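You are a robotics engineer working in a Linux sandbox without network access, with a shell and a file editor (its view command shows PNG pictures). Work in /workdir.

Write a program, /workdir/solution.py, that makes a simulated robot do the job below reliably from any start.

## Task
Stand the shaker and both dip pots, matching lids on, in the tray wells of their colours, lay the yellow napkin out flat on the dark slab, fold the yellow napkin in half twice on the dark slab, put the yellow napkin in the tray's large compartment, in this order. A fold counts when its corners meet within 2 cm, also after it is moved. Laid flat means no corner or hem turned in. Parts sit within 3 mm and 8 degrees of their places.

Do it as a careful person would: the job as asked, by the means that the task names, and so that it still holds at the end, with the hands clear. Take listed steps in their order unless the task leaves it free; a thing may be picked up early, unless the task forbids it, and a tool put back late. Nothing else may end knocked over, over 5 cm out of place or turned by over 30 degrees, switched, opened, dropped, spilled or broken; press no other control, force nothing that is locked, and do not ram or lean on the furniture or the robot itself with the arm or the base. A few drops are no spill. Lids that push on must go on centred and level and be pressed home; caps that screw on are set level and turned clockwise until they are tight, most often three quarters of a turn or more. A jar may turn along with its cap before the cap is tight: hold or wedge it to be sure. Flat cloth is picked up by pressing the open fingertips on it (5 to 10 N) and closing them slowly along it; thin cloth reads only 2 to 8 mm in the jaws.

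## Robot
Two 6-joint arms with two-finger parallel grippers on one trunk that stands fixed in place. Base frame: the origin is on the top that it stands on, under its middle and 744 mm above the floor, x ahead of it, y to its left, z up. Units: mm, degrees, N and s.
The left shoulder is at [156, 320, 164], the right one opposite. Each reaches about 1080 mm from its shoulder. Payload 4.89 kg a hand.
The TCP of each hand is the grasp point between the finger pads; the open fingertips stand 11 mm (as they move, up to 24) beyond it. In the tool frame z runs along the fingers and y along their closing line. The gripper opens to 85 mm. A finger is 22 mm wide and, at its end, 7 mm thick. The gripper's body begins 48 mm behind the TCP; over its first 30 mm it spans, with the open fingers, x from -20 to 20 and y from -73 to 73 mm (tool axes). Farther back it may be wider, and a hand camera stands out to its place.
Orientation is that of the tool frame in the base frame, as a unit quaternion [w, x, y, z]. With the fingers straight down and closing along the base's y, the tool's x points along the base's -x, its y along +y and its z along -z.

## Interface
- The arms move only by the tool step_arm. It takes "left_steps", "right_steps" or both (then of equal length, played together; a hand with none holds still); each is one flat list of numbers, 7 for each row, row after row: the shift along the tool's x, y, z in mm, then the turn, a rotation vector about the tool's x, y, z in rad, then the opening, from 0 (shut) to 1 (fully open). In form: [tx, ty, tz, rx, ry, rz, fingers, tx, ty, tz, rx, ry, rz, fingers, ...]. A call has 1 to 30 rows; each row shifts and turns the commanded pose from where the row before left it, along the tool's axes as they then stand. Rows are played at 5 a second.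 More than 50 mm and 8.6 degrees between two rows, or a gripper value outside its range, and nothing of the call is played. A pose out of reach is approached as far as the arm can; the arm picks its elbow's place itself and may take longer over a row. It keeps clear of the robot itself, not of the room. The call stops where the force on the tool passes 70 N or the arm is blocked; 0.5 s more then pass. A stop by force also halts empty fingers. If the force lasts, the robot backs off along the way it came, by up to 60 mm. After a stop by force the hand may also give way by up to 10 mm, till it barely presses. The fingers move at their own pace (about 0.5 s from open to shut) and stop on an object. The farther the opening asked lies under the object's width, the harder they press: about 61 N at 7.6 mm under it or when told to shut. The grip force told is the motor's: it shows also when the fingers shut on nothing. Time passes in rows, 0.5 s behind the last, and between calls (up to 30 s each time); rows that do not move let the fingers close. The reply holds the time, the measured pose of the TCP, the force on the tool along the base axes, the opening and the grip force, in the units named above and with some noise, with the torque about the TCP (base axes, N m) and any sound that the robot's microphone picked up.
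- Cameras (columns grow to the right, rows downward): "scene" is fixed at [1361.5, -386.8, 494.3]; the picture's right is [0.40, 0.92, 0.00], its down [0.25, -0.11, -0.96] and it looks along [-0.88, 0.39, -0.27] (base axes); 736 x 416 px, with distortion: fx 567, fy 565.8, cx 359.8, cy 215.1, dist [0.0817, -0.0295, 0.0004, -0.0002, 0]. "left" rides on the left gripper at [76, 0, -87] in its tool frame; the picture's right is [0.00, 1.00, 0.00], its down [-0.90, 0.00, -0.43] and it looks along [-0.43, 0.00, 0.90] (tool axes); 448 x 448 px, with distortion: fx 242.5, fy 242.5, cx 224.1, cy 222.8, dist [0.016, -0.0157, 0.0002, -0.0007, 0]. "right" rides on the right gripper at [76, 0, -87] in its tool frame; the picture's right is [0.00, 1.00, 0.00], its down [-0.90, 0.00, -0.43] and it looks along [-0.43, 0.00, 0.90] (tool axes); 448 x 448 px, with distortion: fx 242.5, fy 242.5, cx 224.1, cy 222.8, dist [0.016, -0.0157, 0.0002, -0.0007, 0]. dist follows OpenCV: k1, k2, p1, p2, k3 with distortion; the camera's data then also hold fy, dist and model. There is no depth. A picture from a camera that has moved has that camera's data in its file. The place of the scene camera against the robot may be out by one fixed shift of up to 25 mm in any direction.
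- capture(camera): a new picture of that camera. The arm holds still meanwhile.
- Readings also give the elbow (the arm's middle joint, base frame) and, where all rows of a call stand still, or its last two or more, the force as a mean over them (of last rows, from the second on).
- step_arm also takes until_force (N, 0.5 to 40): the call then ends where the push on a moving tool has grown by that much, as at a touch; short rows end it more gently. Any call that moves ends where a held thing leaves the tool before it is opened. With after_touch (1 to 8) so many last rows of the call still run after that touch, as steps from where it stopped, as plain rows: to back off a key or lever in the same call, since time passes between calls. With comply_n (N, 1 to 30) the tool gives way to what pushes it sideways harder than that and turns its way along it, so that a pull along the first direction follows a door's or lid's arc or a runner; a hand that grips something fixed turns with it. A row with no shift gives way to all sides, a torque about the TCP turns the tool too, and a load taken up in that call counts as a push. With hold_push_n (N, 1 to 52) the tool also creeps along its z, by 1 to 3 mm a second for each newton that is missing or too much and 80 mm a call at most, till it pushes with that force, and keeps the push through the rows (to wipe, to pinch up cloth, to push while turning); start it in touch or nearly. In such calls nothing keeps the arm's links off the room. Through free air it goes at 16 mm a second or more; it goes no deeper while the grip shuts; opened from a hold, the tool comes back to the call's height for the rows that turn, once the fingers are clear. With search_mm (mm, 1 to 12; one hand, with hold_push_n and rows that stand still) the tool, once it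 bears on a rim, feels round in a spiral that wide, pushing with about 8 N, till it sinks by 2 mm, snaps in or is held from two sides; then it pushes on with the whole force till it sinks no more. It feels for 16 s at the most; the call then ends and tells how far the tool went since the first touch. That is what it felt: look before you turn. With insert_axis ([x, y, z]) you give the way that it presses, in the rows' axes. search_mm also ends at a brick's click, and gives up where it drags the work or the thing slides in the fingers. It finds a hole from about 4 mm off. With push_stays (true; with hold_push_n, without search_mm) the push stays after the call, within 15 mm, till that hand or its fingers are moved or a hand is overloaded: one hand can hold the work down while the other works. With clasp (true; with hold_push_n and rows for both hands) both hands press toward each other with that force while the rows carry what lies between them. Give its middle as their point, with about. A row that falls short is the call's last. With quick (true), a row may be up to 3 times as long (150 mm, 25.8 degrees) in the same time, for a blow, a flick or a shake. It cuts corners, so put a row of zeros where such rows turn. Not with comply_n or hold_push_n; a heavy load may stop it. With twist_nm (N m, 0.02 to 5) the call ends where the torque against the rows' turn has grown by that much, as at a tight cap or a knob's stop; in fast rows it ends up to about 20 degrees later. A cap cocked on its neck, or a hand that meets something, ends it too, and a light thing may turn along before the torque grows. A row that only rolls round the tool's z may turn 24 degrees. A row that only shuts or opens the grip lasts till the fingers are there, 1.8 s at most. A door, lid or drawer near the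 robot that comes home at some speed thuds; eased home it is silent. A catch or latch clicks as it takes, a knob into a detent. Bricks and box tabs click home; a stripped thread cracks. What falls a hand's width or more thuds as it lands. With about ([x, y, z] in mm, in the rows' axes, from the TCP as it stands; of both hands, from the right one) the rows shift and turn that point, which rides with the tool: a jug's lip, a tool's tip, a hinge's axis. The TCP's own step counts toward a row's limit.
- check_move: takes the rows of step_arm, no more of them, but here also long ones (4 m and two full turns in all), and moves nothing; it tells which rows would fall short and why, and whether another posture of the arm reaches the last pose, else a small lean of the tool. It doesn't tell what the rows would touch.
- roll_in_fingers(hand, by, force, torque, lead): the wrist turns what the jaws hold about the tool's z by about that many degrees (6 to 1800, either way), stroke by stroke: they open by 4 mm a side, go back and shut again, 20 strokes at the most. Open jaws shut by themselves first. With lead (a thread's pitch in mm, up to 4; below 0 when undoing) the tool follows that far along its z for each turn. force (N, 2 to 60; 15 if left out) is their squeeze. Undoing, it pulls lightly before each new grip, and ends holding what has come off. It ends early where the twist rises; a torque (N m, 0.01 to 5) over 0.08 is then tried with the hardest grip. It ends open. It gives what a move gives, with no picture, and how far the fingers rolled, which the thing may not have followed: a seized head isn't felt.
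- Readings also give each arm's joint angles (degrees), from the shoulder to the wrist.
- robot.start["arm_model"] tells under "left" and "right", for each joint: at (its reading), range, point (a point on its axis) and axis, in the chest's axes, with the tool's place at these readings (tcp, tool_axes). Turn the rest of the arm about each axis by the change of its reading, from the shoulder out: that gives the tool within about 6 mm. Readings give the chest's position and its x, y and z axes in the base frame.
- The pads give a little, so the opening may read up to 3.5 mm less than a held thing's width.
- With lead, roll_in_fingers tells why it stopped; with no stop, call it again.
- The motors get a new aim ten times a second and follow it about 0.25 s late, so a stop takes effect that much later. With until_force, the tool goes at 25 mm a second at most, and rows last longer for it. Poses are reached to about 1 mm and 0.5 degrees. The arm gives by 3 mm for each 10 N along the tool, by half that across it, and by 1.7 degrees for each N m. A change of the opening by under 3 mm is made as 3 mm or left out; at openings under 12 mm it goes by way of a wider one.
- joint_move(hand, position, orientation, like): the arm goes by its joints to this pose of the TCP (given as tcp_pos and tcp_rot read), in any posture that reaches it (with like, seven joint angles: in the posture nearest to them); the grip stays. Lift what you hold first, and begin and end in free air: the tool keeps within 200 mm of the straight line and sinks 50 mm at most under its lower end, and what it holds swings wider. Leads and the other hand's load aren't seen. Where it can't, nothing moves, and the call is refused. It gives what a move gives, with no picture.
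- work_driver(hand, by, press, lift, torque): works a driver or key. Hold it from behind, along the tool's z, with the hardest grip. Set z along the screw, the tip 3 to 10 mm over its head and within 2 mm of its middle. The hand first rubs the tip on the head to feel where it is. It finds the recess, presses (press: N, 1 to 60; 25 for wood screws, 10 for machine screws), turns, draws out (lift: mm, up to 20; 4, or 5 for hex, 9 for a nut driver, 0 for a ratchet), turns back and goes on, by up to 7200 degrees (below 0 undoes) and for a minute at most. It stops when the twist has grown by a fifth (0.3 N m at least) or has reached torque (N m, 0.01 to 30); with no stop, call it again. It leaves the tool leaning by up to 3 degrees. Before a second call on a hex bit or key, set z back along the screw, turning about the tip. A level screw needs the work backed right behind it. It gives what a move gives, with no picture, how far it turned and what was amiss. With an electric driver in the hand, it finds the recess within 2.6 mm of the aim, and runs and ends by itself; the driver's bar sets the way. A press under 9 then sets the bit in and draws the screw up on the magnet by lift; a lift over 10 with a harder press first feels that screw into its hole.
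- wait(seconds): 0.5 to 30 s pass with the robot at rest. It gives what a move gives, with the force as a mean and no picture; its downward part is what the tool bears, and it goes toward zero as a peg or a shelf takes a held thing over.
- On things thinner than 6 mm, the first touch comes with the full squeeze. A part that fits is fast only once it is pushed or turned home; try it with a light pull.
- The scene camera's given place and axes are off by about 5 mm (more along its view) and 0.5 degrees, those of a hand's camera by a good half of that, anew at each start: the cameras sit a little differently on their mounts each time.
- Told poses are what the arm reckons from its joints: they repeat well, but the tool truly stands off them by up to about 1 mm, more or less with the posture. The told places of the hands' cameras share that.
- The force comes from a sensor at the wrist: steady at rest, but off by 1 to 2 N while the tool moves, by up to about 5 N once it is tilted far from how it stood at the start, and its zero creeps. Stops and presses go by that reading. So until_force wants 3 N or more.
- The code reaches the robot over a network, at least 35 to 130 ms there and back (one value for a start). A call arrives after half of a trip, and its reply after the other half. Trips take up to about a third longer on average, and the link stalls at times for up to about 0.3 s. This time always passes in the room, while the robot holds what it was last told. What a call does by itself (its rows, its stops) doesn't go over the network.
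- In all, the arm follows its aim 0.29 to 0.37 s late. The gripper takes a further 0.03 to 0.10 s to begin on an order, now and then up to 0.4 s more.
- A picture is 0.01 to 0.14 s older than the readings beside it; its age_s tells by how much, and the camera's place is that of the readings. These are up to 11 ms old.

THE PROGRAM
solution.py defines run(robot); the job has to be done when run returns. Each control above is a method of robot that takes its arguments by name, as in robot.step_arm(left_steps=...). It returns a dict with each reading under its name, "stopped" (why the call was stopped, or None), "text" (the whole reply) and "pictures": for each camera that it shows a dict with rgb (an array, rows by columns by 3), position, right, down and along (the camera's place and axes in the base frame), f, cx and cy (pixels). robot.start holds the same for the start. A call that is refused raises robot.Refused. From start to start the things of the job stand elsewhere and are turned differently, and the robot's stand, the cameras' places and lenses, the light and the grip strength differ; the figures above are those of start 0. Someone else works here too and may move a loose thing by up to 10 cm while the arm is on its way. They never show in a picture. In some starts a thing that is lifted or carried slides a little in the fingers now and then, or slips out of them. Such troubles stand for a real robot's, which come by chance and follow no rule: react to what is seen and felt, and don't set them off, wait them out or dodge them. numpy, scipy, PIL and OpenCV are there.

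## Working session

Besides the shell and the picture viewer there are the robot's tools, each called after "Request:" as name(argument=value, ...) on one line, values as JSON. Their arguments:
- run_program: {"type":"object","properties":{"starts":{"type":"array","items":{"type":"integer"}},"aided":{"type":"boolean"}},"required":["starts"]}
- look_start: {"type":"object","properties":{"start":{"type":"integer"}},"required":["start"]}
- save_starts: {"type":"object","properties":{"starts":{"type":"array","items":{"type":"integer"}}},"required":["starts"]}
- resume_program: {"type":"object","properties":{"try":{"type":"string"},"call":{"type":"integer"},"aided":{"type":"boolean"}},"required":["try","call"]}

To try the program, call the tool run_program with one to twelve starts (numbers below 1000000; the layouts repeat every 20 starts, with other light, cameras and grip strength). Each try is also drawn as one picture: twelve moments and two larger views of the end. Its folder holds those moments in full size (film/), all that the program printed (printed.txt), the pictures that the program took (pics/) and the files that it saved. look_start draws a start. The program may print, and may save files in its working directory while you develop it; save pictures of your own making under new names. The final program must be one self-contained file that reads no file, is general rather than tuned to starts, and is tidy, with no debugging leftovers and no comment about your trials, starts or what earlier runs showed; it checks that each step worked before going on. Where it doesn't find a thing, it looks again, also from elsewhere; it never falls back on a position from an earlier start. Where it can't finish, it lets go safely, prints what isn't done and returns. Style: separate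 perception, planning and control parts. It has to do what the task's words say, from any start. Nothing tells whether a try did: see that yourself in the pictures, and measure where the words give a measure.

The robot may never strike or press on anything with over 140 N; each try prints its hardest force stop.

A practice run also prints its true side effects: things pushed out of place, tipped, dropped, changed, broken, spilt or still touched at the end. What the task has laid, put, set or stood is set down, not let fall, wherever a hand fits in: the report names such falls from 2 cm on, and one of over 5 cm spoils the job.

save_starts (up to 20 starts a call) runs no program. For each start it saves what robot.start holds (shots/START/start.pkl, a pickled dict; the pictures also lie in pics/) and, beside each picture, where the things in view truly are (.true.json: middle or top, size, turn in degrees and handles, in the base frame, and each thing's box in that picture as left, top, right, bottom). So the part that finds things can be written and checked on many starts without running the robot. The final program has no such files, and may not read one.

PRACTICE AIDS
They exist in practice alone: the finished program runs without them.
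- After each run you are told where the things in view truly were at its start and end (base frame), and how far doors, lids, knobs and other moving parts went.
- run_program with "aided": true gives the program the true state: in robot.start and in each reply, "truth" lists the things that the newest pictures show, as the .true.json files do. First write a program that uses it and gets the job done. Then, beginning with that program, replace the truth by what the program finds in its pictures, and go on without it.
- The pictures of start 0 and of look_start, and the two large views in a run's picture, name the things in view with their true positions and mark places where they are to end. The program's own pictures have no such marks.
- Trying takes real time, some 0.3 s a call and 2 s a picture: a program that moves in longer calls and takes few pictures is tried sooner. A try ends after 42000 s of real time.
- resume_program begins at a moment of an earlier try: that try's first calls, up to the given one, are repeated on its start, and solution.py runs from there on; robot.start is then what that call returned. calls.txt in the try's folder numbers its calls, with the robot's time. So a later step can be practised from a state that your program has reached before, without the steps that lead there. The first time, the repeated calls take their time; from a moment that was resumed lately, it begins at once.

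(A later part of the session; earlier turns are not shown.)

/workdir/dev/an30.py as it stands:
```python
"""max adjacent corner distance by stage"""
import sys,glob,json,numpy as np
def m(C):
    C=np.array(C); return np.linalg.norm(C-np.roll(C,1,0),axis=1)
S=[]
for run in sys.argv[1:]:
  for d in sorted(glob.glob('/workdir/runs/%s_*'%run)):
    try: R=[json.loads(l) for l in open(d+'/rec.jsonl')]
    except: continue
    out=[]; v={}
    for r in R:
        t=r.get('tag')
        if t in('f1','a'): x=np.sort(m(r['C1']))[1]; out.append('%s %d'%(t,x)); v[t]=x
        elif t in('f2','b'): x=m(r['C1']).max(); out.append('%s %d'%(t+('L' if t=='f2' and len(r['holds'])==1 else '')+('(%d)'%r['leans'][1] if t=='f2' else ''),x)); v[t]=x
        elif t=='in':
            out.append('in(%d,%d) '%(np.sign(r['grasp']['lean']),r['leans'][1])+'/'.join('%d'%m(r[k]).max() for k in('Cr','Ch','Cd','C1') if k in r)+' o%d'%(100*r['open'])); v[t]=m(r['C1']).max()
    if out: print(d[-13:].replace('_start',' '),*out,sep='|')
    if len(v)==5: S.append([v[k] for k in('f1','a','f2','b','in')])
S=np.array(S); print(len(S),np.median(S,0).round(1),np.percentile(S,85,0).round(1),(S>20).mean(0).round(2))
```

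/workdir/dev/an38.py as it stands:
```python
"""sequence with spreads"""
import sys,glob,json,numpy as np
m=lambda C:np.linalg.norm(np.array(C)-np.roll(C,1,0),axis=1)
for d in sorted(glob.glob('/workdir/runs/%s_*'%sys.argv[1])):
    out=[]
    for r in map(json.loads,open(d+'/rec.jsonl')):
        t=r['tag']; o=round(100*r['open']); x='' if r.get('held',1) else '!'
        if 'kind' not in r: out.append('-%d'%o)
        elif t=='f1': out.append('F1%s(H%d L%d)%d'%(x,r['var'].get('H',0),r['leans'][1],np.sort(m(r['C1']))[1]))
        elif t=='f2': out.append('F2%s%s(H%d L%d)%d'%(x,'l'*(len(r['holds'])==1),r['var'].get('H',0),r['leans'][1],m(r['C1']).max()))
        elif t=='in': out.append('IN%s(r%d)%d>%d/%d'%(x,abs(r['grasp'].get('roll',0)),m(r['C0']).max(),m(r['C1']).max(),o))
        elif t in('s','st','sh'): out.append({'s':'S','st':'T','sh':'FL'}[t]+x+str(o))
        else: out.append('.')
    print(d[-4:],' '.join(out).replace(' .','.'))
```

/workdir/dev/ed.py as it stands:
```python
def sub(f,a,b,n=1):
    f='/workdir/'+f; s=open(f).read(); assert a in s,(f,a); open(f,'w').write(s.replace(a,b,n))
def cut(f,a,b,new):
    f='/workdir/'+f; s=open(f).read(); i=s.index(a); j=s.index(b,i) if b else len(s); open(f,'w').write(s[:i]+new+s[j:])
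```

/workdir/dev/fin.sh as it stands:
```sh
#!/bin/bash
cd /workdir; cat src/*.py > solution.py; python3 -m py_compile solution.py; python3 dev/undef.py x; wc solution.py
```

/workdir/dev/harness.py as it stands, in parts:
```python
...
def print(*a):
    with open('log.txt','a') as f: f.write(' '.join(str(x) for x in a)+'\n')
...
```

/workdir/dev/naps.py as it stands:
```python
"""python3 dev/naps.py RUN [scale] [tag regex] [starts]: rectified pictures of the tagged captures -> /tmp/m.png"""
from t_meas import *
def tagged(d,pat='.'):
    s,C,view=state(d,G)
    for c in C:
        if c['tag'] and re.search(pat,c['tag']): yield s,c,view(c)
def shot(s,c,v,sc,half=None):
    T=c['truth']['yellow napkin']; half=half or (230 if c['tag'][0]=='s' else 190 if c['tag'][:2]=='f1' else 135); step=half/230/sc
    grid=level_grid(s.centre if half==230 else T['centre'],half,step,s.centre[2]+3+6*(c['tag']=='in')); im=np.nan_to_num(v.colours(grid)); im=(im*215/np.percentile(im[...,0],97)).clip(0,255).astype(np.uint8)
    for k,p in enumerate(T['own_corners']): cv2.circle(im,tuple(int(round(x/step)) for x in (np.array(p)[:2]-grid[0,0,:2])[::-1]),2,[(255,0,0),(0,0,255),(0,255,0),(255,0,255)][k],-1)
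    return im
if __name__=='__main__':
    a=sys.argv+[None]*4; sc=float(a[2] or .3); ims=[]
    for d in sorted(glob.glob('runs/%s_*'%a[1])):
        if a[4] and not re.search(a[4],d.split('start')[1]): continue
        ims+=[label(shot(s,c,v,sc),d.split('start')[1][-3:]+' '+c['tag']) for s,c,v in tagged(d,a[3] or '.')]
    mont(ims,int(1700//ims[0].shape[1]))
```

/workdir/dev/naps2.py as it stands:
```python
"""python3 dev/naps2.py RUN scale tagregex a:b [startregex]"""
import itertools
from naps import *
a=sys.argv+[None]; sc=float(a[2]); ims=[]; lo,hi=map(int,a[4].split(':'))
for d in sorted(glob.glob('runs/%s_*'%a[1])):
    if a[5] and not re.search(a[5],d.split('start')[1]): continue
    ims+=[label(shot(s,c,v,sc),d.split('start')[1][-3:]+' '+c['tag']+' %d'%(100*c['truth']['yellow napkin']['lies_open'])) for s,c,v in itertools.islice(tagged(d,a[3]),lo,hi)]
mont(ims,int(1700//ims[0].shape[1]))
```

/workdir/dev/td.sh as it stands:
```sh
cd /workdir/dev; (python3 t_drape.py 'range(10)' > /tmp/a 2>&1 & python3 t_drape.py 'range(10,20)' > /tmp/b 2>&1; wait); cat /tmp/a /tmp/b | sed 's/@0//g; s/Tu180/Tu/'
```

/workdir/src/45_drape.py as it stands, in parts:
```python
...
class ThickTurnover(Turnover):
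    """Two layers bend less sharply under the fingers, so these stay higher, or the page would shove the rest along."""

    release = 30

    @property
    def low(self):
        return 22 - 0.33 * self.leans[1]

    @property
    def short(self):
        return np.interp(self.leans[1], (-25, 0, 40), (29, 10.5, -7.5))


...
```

Request:
run_program(starts=[6260,6376,6475,6321,6427,6285,6636,6480,6599,6686,6542,6653], aided=true)

```text
start 6260: the program ran to its end; ended at 922 s after 390 calls; force stops 0; side effects: none; picture: runs/048_start6260/film.png
truly, at the start (base frame, mm): bamboo tasting tray middle [371.0, 497.0, 5.0], turned -59.0 degrees; salsa pot middle [-82.0, -144.0, 16.0], turned 50.0 degrees; salsa pot lid middle [80.0, -99.0, 8.0], turned -134.0 degrees; guacamole pot middle [105.0, -299.0, 16.0], turned -128.0 degrees; guacamole pot lid middle [194.0, -242.0, 8.0], turned -53.0 degrees; pepper shaker middle [-87.0, 60.0, 24.0], turned -142.0 degrees; yellow napkin middle [242.0, 128.0, 1.0], its own corners [[304.0, 209.0, -3.0], [441.0, 174.0, -4.0], [328.0, 133.0, -2.0], [105.0, 13.0, -3.0]], 43% lying open; dark slab top [222.0, 125.0, -4.0], turned -122.0 degrees; tray's large compartment top [335.0, 476.0, 1.0], turned -59.0 degrees
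truly, at the end (base frame, mm): bamboo tasting tray middle [371.0, 498.0, 5.0], turned -59.0 degrees; salsa pot middle [429.0, 618.0, 21.0], turned 30.0 degrees; salsa pot lid middle [428.0, 619.0, 47.0], turned -144.0 degrees; guacamole pot middle [504.0, 491.0, 21.0], turned 82.0 degrees; guacamole pot lid middle [504.0, 490.0, 47.0], turned 87.0 degrees; pepper shaker middle [467.0, 554.0, 30.0], turned -142.0 degrees; yellow napkin middle [340.0, 466.0, 6.0], its own corners [[300.0, 368.0, 8.0], [304.0, 360.0, 3.0], [320.0, 367.0, 12.0], [315.0, 365.0, 12.0]], 26% lying open; dark slab top [222.0, 125.0, -4.0], turned -122.0 degrees; tray's large compartment top [335.0, 476.0, 1.0], turned -59.0 degrees

start 6376: the program ran to its end; ended at 824 s after 391 calls; force stops 0; side effects: none; picture: runs/048_start6376/film.png
truly, at the start (base frame, mm): bamboo tasting tray middle [216.0, 193.0, 7.0], turned -89.0 degrees; salsa pot middle [224.0, -494.0, 19.0], turned 10.0 degrees; salsa pot lid middle [-4.0, -259.0, 11.0], turned 55.0 degrees; guacamole pot middle [274.0, -637.0, 19.0], turned -171.0 degrees; guacamole pot lid middle [379.0, -445.0, 11.0], turned -37.0 degrees; pepper shaker middle [208.0, -389.0, 28.0], turned -48.0 degrees; yellow napkin middle [255.0, -134.0, 2.0], its own corners [[266.0, -33.0, -2.0], [401.0, 8.0, -3.0], [326.0, -85.0, -1.0], [198.0, -305.0, -2.0]], 43% lying open; dark slab top [261.0, -138.0, -3.0], turned -93.0 degrees; tray's large compartment top [169.0, 193.0, 3.0], turned -89.0 degrees; wooden rolling pin middle [-54.0, -961.0, 177.0], turned -85.0 degrees
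truly, at the end (base frame, mm): bamboo tasting tray middle [216.0, 194.0, 7.0], turned -89.0 degrees; salsa pot middle [338.0, 277.0, 25.0], turned -61.0 degrees; salsa pot lid middle [339.0, 276.0, 54.0], turned -175.0 degrees; guacamole pot middle [341.0, 114.0, 25.0], turned 178.0 degrees; guacamole pot lid middle [341.0, 114.0, 54.0], turned -17.0 degrees; pepper shaker middle [340.0, 198.0, 34.0], turned -108.0 degrees; yellow napkin middle [171.0, 198.0, 6.0], its own corners [[258.0, 265.0, 5.0], [252.0, 264.0, 4.0], [251.0, 264.0, 3.0], [256.0, 262.0, 6.0]], 25% lying open; dark slab top [261.0, -138.0, -3.0], turned -93.0 degrees; tray's large compartment top [169.0, 193.0, 3.0], turned -89.0 degrees

start 6475: the program ran to its end; ended at 835 s after 370 calls; force stops 0; side effects: none; picture: runs/048_start6475/film.png
truly, at the start (base frame, mm): bamboo tasting tray middle [295.0, 412.0, 1.0], turned -156.0 degrees; salsa pot middle [394.0, -447.0, 12.0], turned 70.0 degrees; salsa pot lid middle [495.0, -461.0, 4.0], turned 96.0 degrees; guacamole pot middle [476.0, -316.0, 12.0], turned -3.0 degrees; guacamole pot lid middle [375.0, -297.0, 4.0], turned 92.0 degrees; pepper shaker middle [245.0, -348.0, 21.0], turned 85.0 degrees; yellow napkin middle [327.0, -14.0, -4.0], its own corners [[315.0, 87.0, -9.0], [439.0, 156.0, -9.0], [386.0, 49.0, -7.0], [308.0, -193.0, -8.0]], 44% lying open; dark slab top [302.0, -7.0, -10.0], turned -84.0 degrees; tray's large compartment top [277.0, 454.0, -4.0], turned -156.0 degrees
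truly, at the end (base frame, mm): bamboo tasting tray middle [295.0, 412.0, 1.0], turned -156.0 degrees; salsa pot middle [417.0, 335.0, 18.0], turned -20.0 degrees; salsa pot lid middle [417.0, 334.0, 46.0], turned 106.0 degrees; guacamole pot middle [272.0, 269.0, 18.0], turned -83.0 degrees; guacamole pot lid middle [273.0, 268.0, 46.0], turned 22.0 degrees; pepper shaker middle [345.0, 302.0, 27.0], turned -6.0 degrees; yellow napkin middle [284.0, 458.0, 1.0], its own corners [[389.0, 439.0, 1.0], [391.0, 437.0, -3.0], [381.0, 433.0, 4.0], [387.0, 419.0, 0.0]], 27% lying open; dark slab top [302.0, -7.0, -10.0], turned -84.0 degrees; tray's large compartment top [277.0, 454.0, -4.0], turned -156.0 degrees

start 6321: the program ran to its end; ended at 792 s after 385 calls; force stops 0; side effects: none; picture: runs/048_start6321/film.png
truly, at the start (base frame, mm): bamboo tasting tray middle [312.0, 471.0, 7.0], turned -170.0 degrees; salsa pot middle [359.0, -258.0, 18.0], turned -30.0 degrees; salsa pot lid middle [431.0, -149.0, 10.0], turned -138.0 degrees; guacamole pot middle [449.0, -336.0, 18.0], turned 132.0 degrees; guacamole pot lid middle [229.0, -128.0, 10.0], turned 9.0 degrees; pepper shaker middle [188.0, -247.0, 27.0], turned 53.0 degrees; yellow napkin middle [213.0, 129.0, 2.0], its own corners [[220.0, 231.0, -2.0], [353.0, 276.0, -3.0], [281.0, 181.0, 0.0], [160.0, -44.0, -3.0]], 43% lying open; dark slab top [284.0, 98.0, -3.0], turned -92.0 degrees; tray's large compartment top [304.0, 514.0, 3.0], turned -170.0 degrees
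truly, at the end (base frame, mm): bamboo tasting tray middle [313.0, 471.0, 7.0], turned -170.0 degrees; salsa pot middle [408.0, 370.0, 24.0], turned -49.0 degrees; salsa pot lid middle [409.0, 370.0, 51.0], turned -27.0 degrees; guacamole pot middle [259.0, 344.0, 24.0], turned -40.0 degrees; guacamole pot lid middle [259.0, 345.0, 51.0], turned 158.0 degrees; pepper shaker middle [333.0, 358.0, 32.0], turned -154.0 degrees; yellow napkin middle [306.0, 508.0, 6.0], its own corners [[389.0, 441.0, 3.0], [390.0, 442.0, 14.0], [387.0, 446.0, 13.0], [381.0, 441.0, 12.0]], 26% lying open; dark slab top [284.0, 98.0, -3.0], turned -92.0 degrees; tray's large compartment top [305.0, 514.0, 3.0], turned -170.0 degrees

start 6427: the program ran to its end; ended at 853 s after 428 calls; force stops 0; side effects: none; picture: runs/048_start6427/film.png
truly, at the start (base frame, mm): bamboo tasting tray middle [310.0, 314.0, 2.0], turned 177.0 degrees; salsa pot middle [309.0, -326.0, 13.0], turned 110.0 degrees; salsa pot lid middle [560.0, -299.0, 5.0], turned -119.0 degrees; guacamole pot middle [473.0, -299.0, 13.0], turned 88.0 degrees; guacamole pot lid middle [182.0, -310.0, 5.0], turned -81.0 degrees; pepper shaker middle [450.0, -438.0, 21.0], turned -66.0 degrees; yellow napkin middle [313.0, -41.0, -2.0], its own corners [[306.0, 61.0, -7.0], [433.0, 124.0, -7.0], [375.0, 20.0, -5.0], [283.0, -219.0, -6.0]], 44% lying open; dark slab top [324.0, -70.0, -8.0], turned -88.0 degrees; tray's large compartment top [313.0, 358.0, -2.0], turned 177.0 degrees
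truly, at the end (base frame, mm): bamboo tasting tray middle [310.0, 315.0, 2.0], turned 177.0 degrees; salsa pot middle [378.0, 196.0, 18.0], turned 80.0 degrees; salsa pot lid middle [379.0, 196.0, 45.0], turned -109.0 degrees; guacamole pot middle [228.0, 205.0, 18.0], turned -12.0 degrees; guacamole pot lid middle [227.0, 206.0, 45.0], turned -162.0 degrees; pepper shaker middle [303.0, 201.0, 27.0], turned -16.0 degrees; yellow napkin middle [317.0, 354.0, 2.0], its own corners [[222.0, 303.0, 1.0], [223.0, 295.0, -2.0], [236.0, 289.0, 6.0], [231.0, 293.0, 5.0]], 26% lying open; dark slab top [324.0, -70.0, -8.0], turned -88.0 degrees; tray's large compartment top [313.0, 358.0, -2.0], turned 177.0 degrees

start 6285: the program ran to its end; ended at 913 s after 425 calls; force stops 0; side effects: none; picture: runs/048_start6285/film.png
truly, at the start (base frame, mm): bamboo tasting tray middle [463.0, 421.0, 4.0], turned 165.0 degrees; salsa pot middle [7.0, -131.0, 16.0], turned -96.0 degrees; salsa pot lid middle [219.0, -428.0, 8.0], turned 159.0 degrees; guacamole pot middle [333.0, -335.0, 16.0], turned -44.0 degrees; guacamole pot lid middle [149.0, -209.0, 8.0], turned 102.0 degrees; pepper shaker middle [407.0, -252.0, 25.0], turned 47.0 degrees; yellow napkin middle [297.0, 36.0, -1.0], its own corners [[315.0, 137.0, -5.0], [452.0, 169.0, -6.0], [372.0, 81.0, -4.0], [227.0, -129.0, -5.0]], 43% lying open; dark slab top [318.0, 6.0, -6.0], turned -100.0 degrees; tray's large compartment top [475.0, 466.0, 0.0], turned 165.0 degrees
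truly, at the end (base frame, mm): bamboo tasting tray middle [463.0, 421.0, 4.0], turned 165.0 degrees; salsa pot middle [507.0, 283.0, 22.0], turned 136.0 degrees; salsa pot lid middle [506.0, 283.0, 50.0], turned 79.0 degrees; guacamole pot middle [352.0, 324.0, 22.0], turned -103.0 degrees; guacamole pot lid middle [351.0, 323.0, 50.0], turned -108.0 degrees; pepper shaker middle [430.0, 303.0, 31.0], turned 17.0 degrees; yellow napkin middle [473.0, 471.0, 2.0], its own corners [[569.0, 510.0, 0.0], [573.0, 507.0, 2.0], [572.0, 511.0, 3.0], [574.0, 503.0, 5.0]], 26% lying open; dark slab top [318.0, 6.0, -6.0], turned -100.0 degrees; tray's large compartment top [475.0, 466.0, 0.0], turned 165.0 degrees

start 6636: the program ran to its end; ended at 895 s after 435 calls; force stops 0; side effects: none; picture: runs/048_start6636/film.png
truly, at the start (base frame, mm): bamboo tasting tray middle [216.0, 193.0, 7.0], turned -89.0 degrees; salsa pot middle [224.0, -494.0, 19.0], turned 10.0 degrees; salsa pot lid middle [-4.0, -259.0, 11.0], turned 55.0 degrees; guacamole pot middle [274.0, -637.0, 19.0], turned -171.0 degrees; guacamole pot lid middle [379.0, -445.0, 11.0], turned -37.0 degrees; pepper shaker middle [208.0, -389.0, 28.0], turned -48.0 degrees; yellow napkin middle [255.0, -134.0, 2.0], its own corners [[266.0, -33.0, -2.0], [401.0, 8.0, -3.0], [326.0, -85.0, -1.0], [198.0, -305.0, -2.0]], 43% lying open; dark slab top [261.0, -138.0, -3.0], turned -93.0 degrees; tray's large compartment top [169.0, 193.0, 3.0], turned -89.0 degrees; wooden rolling pin middle [-54.0, -961.0, 177.0], turned -85.0 degrees
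truly, at the end (base frame, mm): bamboo tasting tray middle [214.0, 196.0, 7.0], turned -89.0 degrees; salsa pot middle [335.0, 278.0, 25.0], turned -81.0 degrees; salsa pot lid middle [334.0, 278.0, 54.0], turned -175.0 degrees; guacamole pot middle [338.0, 117.0, 25.0], turned -164.0 degrees; guacamole pot lid middle [338.0, 117.0, 54.0], turned -18.0 degrees; pepper shaker middle [336.0, 199.0, 34.0], turned -106.0 degrees; yellow napkin middle [168.0, 195.0, 7.0], its own corners [[100.0, 106.0, 5.0], [111.0, 108.0, 5.0], [111.0, 111.0, 3.0], [102.0, 108.0, 11.0]], 26% lying open; dark slab top [261.0, -138.0, -3.0], turned -93.0 degrees; tray's large compartment top [167.0, 195.0, 3.0], turned -89.0 degrees

start 6480: the program ran to its end; ended at 1061 s after 472 calls; force stops 0; side effects: none; picture: runs/048_start6480/film.png
truly, at the start (base frame, mm): bamboo tasting tray middle [371.0, 497.0, 5.0], turned -59.0 degrees; salsa pot middle [-82.0, -144.0, 16.0], turned 50.0 degrees; salsa pot lid middle [80.0, -99.0, 8.0], turned -134.0 degrees; guacamole pot middle [105.0, -299.0, 16.0], turned -128.0 degrees; guacamole pot lid middle [194.0, -242.0, 8.0], turned -53.0 degrees; pepper shaker middle [-87.0, 60.0, 24.0], turned -142.0 degrees; yellow napkin middle [242.0, 128.0, 1.0], its own corners [[304.0, 209.0, -3.0], [441.0, 174.0, -4.0], [328.0, 133.0, -2.0], [105.0, 13.0, -3.0]], 43% lying open; dark slab top [222.0, 125.0, -4.0], turned -122.0 degrees; tray's large compartment top [335.0, 476.0, 1.0], turned -59.0 degrees
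truly, at the end (base frame, mm): bamboo tasting tray middle [369.0, 498.0, 5.0], turned -59.0 degrees; salsa pot middle [425.0, 620.0, 21.0], turned 32.0 degrees; salsa pot lid middle [424.0, 619.0, 47.0], turned -144.0 degrees; guacamole pot middle [502.0, 492.0, 21.0], turned 81.0 degrees; guacamole pot lid middle [502.0, 491.0, 47.0], turned 84.0 degrees; pepper shaker middle [465.0, 555.0, 30.0], turned -132.0 degrees; yellow napkin middle [336.0, 474.0, 4.0], its own corners [[308.0, 366.0, 7.0], [311.0, 363.0, 2.0], [380.0, 410.0, 12.0], [377.0, 408.0, 15.0]], 27% lying open; dark slab top [222.0, 125.0, -4.0], turned -122.0 degrees; tray's large compartment top [332.0, 476.0, 1.0], turned -59.0 degrees

start 6599: the program ran to its end; ended at 1000 s after 495 calls; force stops 0; side effects: none; picture: runs/048_start6599/film.png
truly, at the start (base frame, mm): bamboo tasting tray middle [315.0, 385.0, 0.0], turned 7.0 degrees; salsa pot middle [20.0, -229.0, 10.0], turned -87.0 degrees; salsa pot lid middle [188.0, -298.0, 3.0], turned -177.0 degrees; guacamole pot middle [429.0, -447.0, 10.0], turned -31.0 degrees; guacamole pot lid middle [265.0, -375.0, 3.0], turned 15.0 degrees; pepper shaker middle [335.0, -255.0, 19.0], turned 108.0 degrees; yellow napkin middle [292.0, 9.0, -4.0], its own corners [[291.0, 112.0, -8.0], [421.0, 166.0, -9.0], [357.0, 67.0, -7.0], [250.0, -173.0, -8.0]], 43% lying open; dark slab top [306.0, -3.0, -10.0], turned -96.0 degrees; tray's large compartment top [321.0, 343.0, -4.0], turned 7.0 degrees
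truly, at the end (base frame, mm): bamboo tasting tray middle [315.0, 384.0, 0.0], turned 7.0 degrees; salsa pot middle [227.0, 485.0, 16.0], turned 103.0 degrees; salsa pot lid middle [228.0, 484.0, 42.0], turned 51.0 degrees; guacamole pot middle [373.0, 505.0, 16.0], turned -178.0 degrees; guacamole pot lid middle [372.0, 506.0, 42.0], turned -93.0 degrees; pepper shaker middle [300.0, 495.0, 25.0], turned 30.0 degrees; yellow napkin middle [322.0, 348.0, -1.0], its own corners [[393.0, 432.0, -3.0], [392.0, 433.0, -3.0], [385.0, 434.0, 2.0], [387.0, 434.0, 0.0]], 26% lying open; dark slab top [306.0, -3.0, -10.0], turned -96.0 degrees; tray's large compartment top [321.0, 342.0, -4.0], turned 7.0 degrees

start 6686: the program ran to its end; ended at 901 s after 433 calls; force stops 0; side effects: none; picture: runs/048_start6686/film.png
truly, at the start (base frame, mm): bamboo tasting tray middle [334.0, 441.0, -1.0], turned 90.0 degrees; salsa pot middle [436.0, -158.0, 10.0], turned 157.0 degrees; salsa pot lid middle [182.0, -325.0, 3.0], turned -112.0 degrees; guacamole pot middle [258.0, -238.0, 10.0], turned -60.0 degrees; guacamole pot lid middle [206.0, -137.0, 3.0], turned 31.0 degrees; pepper shaker middle [453.0, -391.0, 18.0], turned 62.0 degrees; yellow napkin middle [376.0, 109.0, -4.0], its own corners [[390.0, 211.0, -9.0], [526.0, 248.0, -9.0], [449.0, 157.0, -7.0], [314.0, -60.0, -8.0]], 43% lying open; dark slab top [340.0, 89.0, -10.0], turned -96.0 degrees; tray's large compartment top [375.0, 441.0, -4.0], turned 90.0 degrees
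truly, at the end (base frame, mm): bamboo tasting tray middle [334.0, 441.0, -1.0], turned 90.0 degrees; salsa pot middle [226.0, 370.0, 15.0], turned 57.0 degrees; salsa pot lid middle [225.0, 370.0, 41.0], turned 168.0 degrees; guacamole pot middle [225.0, 514.0, 15.0], turned -151.0 degrees; guacamole pot lid middle [224.0, 515.0, 41.0], turned -59.0 degrees; pepper shaker middle [226.0, 441.0, 24.0], turned -8.0 degrees; yellow napkin middle [372.0, 435.0, 1.0], its own corners [[448.0, 362.0, -3.0], [453.0, 366.0, 3.0], [453.0, 371.0, 4.0], [443.0, 363.0, 6.0]], 26% lying open; dark slab top [340.0, 89.0, -10.0], turned -96.0 degrees; tray's large compartment top [375.0, 441.0, -4.0], turned 90.0 degrees

start 6542: the program ran to its end; ended at 912 s after 439 calls; force stops 0; side effects: none; picture: runs/048_start6542/film.png
truly, at the start (base frame, mm): bamboo tasting tray middle [295.0, 448.0, 7.0], turned 180.0 degrees; salsa pot middle [378.0, -238.0, 18.0], turned -100.0 degrees; salsa pot lid middle [160.0, -249.0, 11.0], turned -72.0 degrees; guacamole pot middle [115.0, -133.0, 18.0], turned -111.0 degrees; guacamole pot lid middle [216.0, -370.0, 11.0], turned 45.0 degrees; pepper shaker middle [18.0, -190.0, 26.0], turned 72.0 degrees; yellow napkin middle [248.0, 85.0, 4.0], its own corners [[270.0, 184.0, -1.0], [409.0, 209.0, -1.0], [324.0, 126.0, 1.0], [172.0, -79.0, -1.0]], 43% lying open; dark slab top [269.0, 64.0, -2.0], turned -101.0 degrees; tray's large compartment top [296.0, 490.0, 4.0], turned 180.0 degrees
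truly, at the end (base frame, mm): bamboo tasting tray middle [295.0, 447.0, 7.0], turned 180.0 degrees; salsa pot middle [368.0, 335.0, 23.0], turned -125.0 degrees; salsa pot lid middle [367.0, 335.0, 49.0], turned 57.0 degrees; guacamole pot middle [222.0, 337.0, 23.0], turned -155.0 degrees; guacamole pot lid middle [221.0, 336.0, 49.0], turned -35.0 degrees; pepper shaker middle [294.0, 337.0, 32.0], turned -78.0 degrees; yellow napkin middle [291.0, 490.0, 6.0], its own corners [[373.0, 411.0, 4.0], [368.0, 423.0, 16.0], [366.0, 416.0, 6.0], [370.0, 417.0, 6.0]], 26% lying open; dark slab top [269.0, 64.0, -2.0], turned -101.0 degrees; tray's large compartment top [296.0, 489.0, 4.0], turned 180.0 degrees

start 6653: the program ran to its end; ended at 779 s after 372 calls; force stops 0; side effects: none; picture: runs/048_start6653/film.png
truly, at the start (base frame, mm): bamboo tasting tray middle [364.0, 396.0, 8.0], turned -101.0 degrees; salsa pot middle [449.0, -210.0, 19.0], turned -144.0 degrees; salsa pot lid middle [438.0, -312.0, 12.0], turned 104.0 degrees; guacamole pot middle [206.0, -325.0, 19.0], turned 92.0 degrees; guacamole pot lid middle [337.0, -356.0, 12.0], turned 180.0 degrees; pepper shaker middle [298.0, -212.0, 28.0], turned -28.0 degrees; yellow napkin middle [279.0, 48.0, 4.0], its own corners [[284.0, 149.0, 0.0], [417.0, 197.0, -1.0], [347.0, 100.0, 1.0], [229.0, -126.0, 0.0]], 43% lying open; dark slab top [303.0, 20.0, -1.0], turned -93.0 degrees; tray's large compartment top [321.0, 404.0, 4.0], turned -101.0 degrees
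truly, at the end (base frame, mm): bamboo tasting tray middle [364.0, 394.0, 8.0], turned -102.0 degrees; salsa pot middle [493.0, 444.0, 25.0], turned 125.0 degrees; salsa pot lid middle [492.0, 443.0, 52.0], turned -116.0 degrees; guacamole pot middle [461.0, 295.0, 25.0], turned -39.0 degrees; guacamole pot lid middle [461.0, 293.0, 52.0], turned -51.0 degrees; pepper shaker middle [478.0, 370.0, 34.0], turned -39.0 degrees; yellow napkin middle [316.0, 396.0, 8.0], its own corners [[386.0, 317.0, 12.0], [389.0, 317.0, 10.0], [386.0, 317.0, 5.0], [385.0, 318.0, 13.0]], 26% lying open; dark slab top [303.0, 20.0, -1.0], turned -93.0 degrees; tray's large compartment top [321.0, 403.0, 4.0], turned -102.0 degrees
```

```bash
cd /workdir && python3 dev/an30.py 048; python3 dev/an38.py 048 | sed 's/H0 //g'; python3 dev/an39.py 048 f1 | cut -c1-200;  python3 dev/an39.py 048 f2 | cut -c1-200; python3 dev/an41.py in 048 | cut -c1-160; python3 dev/naps2.py 048 0.7 '^(f1|a|f2|b|in)$' 0:5 '6260|6480|6475'
```

```text
048 6260|f1 17|a 17|f2(-10) 17|b 18|in(1,20) 17/17/17/19 o26
048 6285|f1 10|a 10|f2(10) 11|b 12|in(1,20) 16/13/15/9 o26
048 6321|f1 15|a 15|f2(40) 10|b 9|in(1,20) 10/8/8/12 o26
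048 6376|f1 7|a 7|f2(-10) 7|b 15|in(1,20) 16/25/23/6 o25
048 6427|f1 13|a 13|f2(25) 13|b 15|in(1,20) 14/14/14/16 o26
048 6475|f1 7|a 8|f2(0) 18|b 19|in(1,20) 17/16/16/20 o27
048 6480|f1 10|a 10|f2(-10) 71|b 74|in(1,20) 79/76/73/84 o27
048 6542|f1 11|a 19|f2(-10) 9|b 9|in(1,20) 16/20/18/17 o26
048 6599|f1 9|a 11|f2(10) 7|b 16|in(1,20) 13/11/12/8 o26
048 6636|f1 9|a 10|f2(-10) 15|b 19|in(1,20) 17/15/15/12 o26
048 6653|f1 11|a 10|f2(0) 9|b 11|in(1,20) 7/6/6/8 o26
048 6686|f1 13|a 10|f2(25) 8|b 16|in(1,20) 17/17/16/12 o26
12 [10.9 10.8 11.1 16.  12.7] [14.3 16.  17.8 19.5 19.8] [0.   0.   0.08 0.08 0.17]
6260 -43 S67. FL94. F1(L-10)17. F2(L-10)17. IN(r30)18>19/26
6285 -43 S66. FL98. F1(L10)10. F2(L10)11. IN(r20)12>9/26
6321 -43 S61. FL95. F1(L25)15. F2(L40)10. IN(r30)9>12/26
6376 -43 S68. FL97. F1(L10)7. F2(L-10)7. IN(r10)15>6/25
6427 -44 S67. FL96. F1(L40)13. F2(L25)13. IN(r30)15>16/26
6475 -44 S67. FL94. F1(L40)7. F2(L0)18. IN(r0)19>20/27
6480 -43 S67. FL97. F1(L-10)10. F2(L-10)71. IN(r30)74>84/27
6542 -43 S65. FL94. FL98. F1(L10)11. F2(L-10)9. IN(r30)9>17/26
6599 -43 S68. FL98. F1(L40)9. F2(L10)7. IN(r20)16>8/26
6636 -43 S65. FL94. F1(L10)9. F2(L-10)15. IN(r30)19>12/26
6653 -43 S66. FL97. F1(L40)11. F2(L0)9. IN(r30)11>8/26
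6686 -43 S67. FL94. F1(L10)13. F2(L25)8. IN(r30)16>12/26
6260 H0 L-10 F1 | t-30 (-36,-23,42)(4,-9,3)(4,-9,3) b-1 | t0 (-44,1,33)(-13,2,14)(-13,2,14) b8
6480 H0 L-10 F0 | t-30 (-35,-21,41)(5,-9,2)(5,-9,2) b0 | t15 (-28,0,30)(-9,3,6)(-9,3,6) b0
6285 H0 L10 F1 | t0 (-18,-4,35)(7,-1,8)(7,-1,8) b0 | t0 (-26,0,37)(-4,3,2)(-4,3,2) b3
6376 H0 L10 F0 | t-30 (-20,-5,33)(1,-2,2)(1,-2,2) b0 | t0 (-19,-7,30)(1,-4,7)(1,-4,7) b0
6542 H0 L10 F1 | t0 (-17,-6,24)(-6,-4,9)(-6,-4,9) b0 | t-15 (-15,-11,31)(-3,-4,2)(-3,-4,2) b0
6636 H0 L10 F1 | t-30 (-22,-9,40)(1,-7,3)(1,-7,3) b3 | t0 (-20,-4,37)(4,-1,9)(4,-1,9) b0
6686 H0 L10 F1 | t0 (-21,-2,30)(-5,1,10)(-5,1,10) b-1 | t-15 (-36,-2,37)(-13,1,6)(-13,1,6) b8
6321 H0 L25 F2 | t0 (-29,-13,35)(-1,-3,18)(-1,-3,18) b0 | t-30 (-20,-4,38)(-3,3,5)(-3,3,5) b3
6427 H0 L40 F2 | t-30 (-5,-23,37)(4,-7,0)(4,-7,0) b0 | t0 (-13,6,26)(-10,8,5)(-10,8,5) b2
6475 H0 L40 F0 | t-15 (-4,-13,34)(3,-2,4)(3,-2,4) b1 | t0 (-6,-6,27)(-4,-3,7)(-4,-3,7) b2
6599 H0 L40 F1 | t-15 (-4,-23,34)(4,-9,1)(4,-9,1) b1 | t0 (-3,-3,25)(-2,-1,5)(-2,-1,5) b3
6653 H0 L40 F2 | t-15 (-2,-8,31)(7,-6,1)(7,-6,1) b2 | t-15 (-3,-8,33)(6,-2,9)(6,-2,9) b0
6260 H0 L-10 F1 | t15 (-48,14,43)(-12,12,9)(-12,12,9) b2 | t15 (-47,-3,49)(-12,0,10)(-12,0,10) b0
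6376 H0 L-10 F1 | t15 (-45,-1,53)(7,2,3)(7,2,3) b0 | t15 (-49,-3,53)(-1,3,4)(-1,3,4) b0
6480 H0 L-10 F-1 | t15 (-48,13,45)(-67,10,22)(-67,10,22) b2 | t15 (-43,2,48)(-71,1,9)(-71,1,9) b0
6542 H0 L-10 F1 | t30 (-43,-6,49)(1,-1,1)(1,-1,1) b0 | t30 (-48,-1,51)(-5,2,8)(-5,2,8) b0
6636 H0 L-10 F-0 | t15 (-43,3,53)(10,2,6)(10,2,6) b0 | t15 (-45,5,57)(10,5,11)(10,5,11) b-2
6475 H0 L0 F0 | t15 (-37,3,48)(16,-8,3)(16,-8,3) b2 | t15 (-40,1,46)(2,-7,6)(2,-7,6) b0
6653 H0 L0 F-0 | t30 (-32,-1,45)(4,-2,7)(4,-2,7) b0 | t30 (-35,-5,51)(5,-1,8)(5,-1,8) b-1
6285 H0 L10 F1 | t30 (-23,-2,41)(5,-3,2)(5,-3,2) b2 | t30 (-23,9,41)(0,11,2)(0,11,2) b0
6599 H0 L10 F1 | t15 (-30,5,38)(-4,7,3)(-4,7,3) b4 | t15 (-28,0,43)(-4,2,4)(-4,2,4) b2
6427 H0 L25 F1 | t15 (-26,8,32)(-10,8,5)(-10,8,5) b5 | t15 (-15,-3,39)(-5,1,5)(-5,1,5) b3
6686 H0 L25 F-0 | t15 (-19,0,34)(-3,-1,6)(-3,-1,6) b1 | t15 (-16,4,37)(-3,3,8)(-3,3,8) b0
6321 H0 L40 F0 | t15 (-9,0,27)(-2,-2,9)(-2,-2,9) b8 | t15 (-10,3,27)(1,0,8)(1,0,8) b0
6260 F1 L20 r30  z18 F4 17>19  d 0,33,51 -6,38,46 1,20,53 0,23,53  1 24,56,1 15,54,6 28,39,10 26,44,10
6285 F1 L20 r20  z20 F4 15>9  d 0,19,33 0,19,38 0,20,39 0,10,45  1 21,29,0 26,28,1 23,31,2 28,25,4
6321 F1 L20 r30  z16 F2 8>12  d 2,20,47 4,14,50 0,22,48 0,24,50  1 30,39,0 29,31,8 24,38,9 29,40,10
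6376 F1 L20 r10  z15 F4 23>6  d 12,47,28 2,47,36 -1,51,44 -3,47,45  1 24,51,0 25,52,1 26,58,2 23,56,3
6427 F1 L20 r30  z19 F2 14>16  d 3,16,47 -2,23,44 5,11,48 7,7,50  1 29,39,0 21,41,2 29,31,6 33,25,7
6475 F1 L20 r0  z20 F5 16>20  d 11,52,39 8,65,32 8,51,40 7,51,40  1 36,54,0 23,68,3 36,52,4 26,53,7
6480 F1 L20 r30  z18 F-1 73>84  d -2,23,45 -9,26,44 9,-46,27 9,-43,28  1 28,42,0 24,43,5 29,-40,10 29,-36,13
6542 F1 L20 r30  z18 F-0 18>17  d -3,35,42 -8,29,41 -7,27,40 -9,17,46  1 21,46,0 15,41,1 19,40,1 17,34,11
6599 F1 L20 r20  z16 F2 12>8  d 0,37,42 2,33,42 -2,30,49 -3,25,49  1 24,48,0 25,48,0 27,43,3 27,41,5
6636 F1 L20 r30  z23 F0 15>12  d 4,2,35 3,12,48 6,2,41 3,10,48  1 25,18,0 27,30,1 28,19,1 26,28,7
6653 F1 L20 r30  z18 F1 6>8  d 2,15,44 5,13,49 3,15,49 2,13,49  1 30,30,0 33,30,5 30,30,7 29,29,8
6686 F1 L20 r30  z16 F2 16>12  d 0,25,43 -1,30,43 -3,32,42 3,18,48  1 24,41,1 20,46,7 15,45,8 24,36,10
```

View /tmp/m.png

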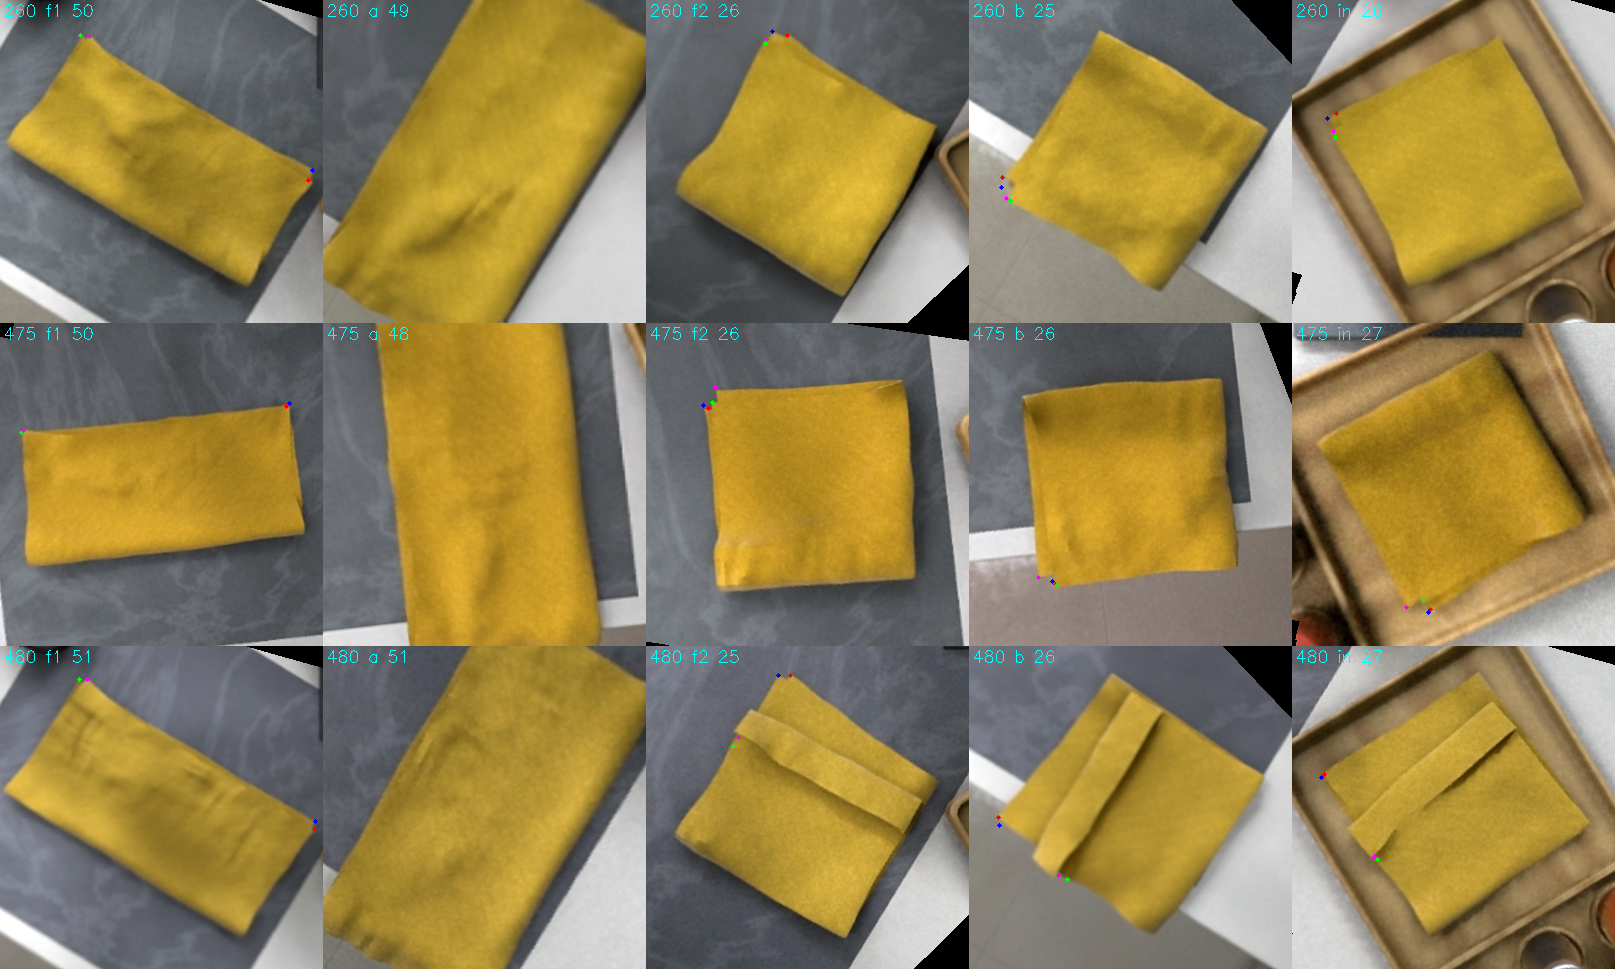

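```bash
cd /workdir && python3 - <<'E'
import sys; sys.path.insert(0,'dev')
from ed import sub
f='src/45_drape.py'
sub(f,"    release = 30\n\n","")
sub(f,"return 22 - 0.33 * self.leans[1]","return 21 - 0.3 * max(self.leans[1], 0)")
sub(f,"return np.interp(self.leans[1], (-25, 0, 40), (29, 10.5, -7.5))","return 10.5 - 0.45 * self.leans[1]")
E
timeout 540 bash dev/td.sh | cut -d' ' -f1,6-; dev/fin.sh; cp -r src dev/old/src22; python3 -c "
L=[0,3,4,8,9,10,11,12,14,16,17,18]
print([11040+20*((7*i+2)%12)+l for i,l in enumerate(L)])"
```

```text
0 Tur1l1^4 Sl@-52(11s) Th180r1l1^5 Sl@-66 St89l0R30 54s
1 Tul2^1 Sl@-91(8s) Th180r1l1^2 Sl@-106 St-52l2R30^1 25s
2 Tul2^1 Sl@-94(9s) Th180r1l1^1 Sl@-109 St-45l2R30^1 30s
3 Tul1 Sl@-120 Th180l2 Sl@-109 St-71l1R30 23s
4 Tul1^1 Sl@-119(8s) Th180l2 Sl@-109 St4r1R30 24s
5 Tu^2 Sl@-88 Th180l2^1 Sl@-103 St4r2R20 29s
6 Tul1^2 Sl@-92(8s) Th180r1l1^1 Sl@-106 St-58l1R30 21s
7 Tur2 Sl@92(8s) Th180r1l1^1 Sl@106 St-129l0R30^1 27s
8 Sl@-28 Tur1l2 Sl@-119(8s) Th180r1l1 Sl@-109 St102l1R30 24s
9 Tul1^1 Sl@-91 Th180l2 Sl@-106 St110l1R30^2 23s
10 Tul1 Sl@-91(8s) Th180l2^1 Sl@-106 St96l0R20 21s
11 Tul1^1 Sl@-119(8s) Th180l2 Sl@-109 St16l1R20^1 22s
12 Tul2^1 Sl@-119(8s) Th180r1l1^2 Sl@-109 St60l0R30 24s
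13 Tur1l1 Sl@-120 Th180r1l2 Sl@-109 St-72l2R30^1 20s
14 Tul1^1 Sl@-63 Th180r1l1^1 Sl@-78 St87l1R30^2 24s
15 Tur1 Sl@92 Th180r2 Sl@106(17s) St26l2R0 37s
16 Tur2^2 Sl@88(10s) Th180r1l1^4 Sl@103(16s) St85r1R10 45s
17 Tul2 Sl@-117(9s) Th180r1l1^1 Sl@-106 St54l0R30 24s
18 Tul1 Sl@-92 Th180l2^1 Sl@-106 St-57l1R30 22s
19 Tur1^1 Sl@64 Th180r2^1 Sl@78(10s) St86l1R20 27s
  2495  15952 131209 solution.py
[11080, 11223, 11124, 11268, 11169, 11070, 11211, 11112, 11254, 11156, 11057, 11198]
```

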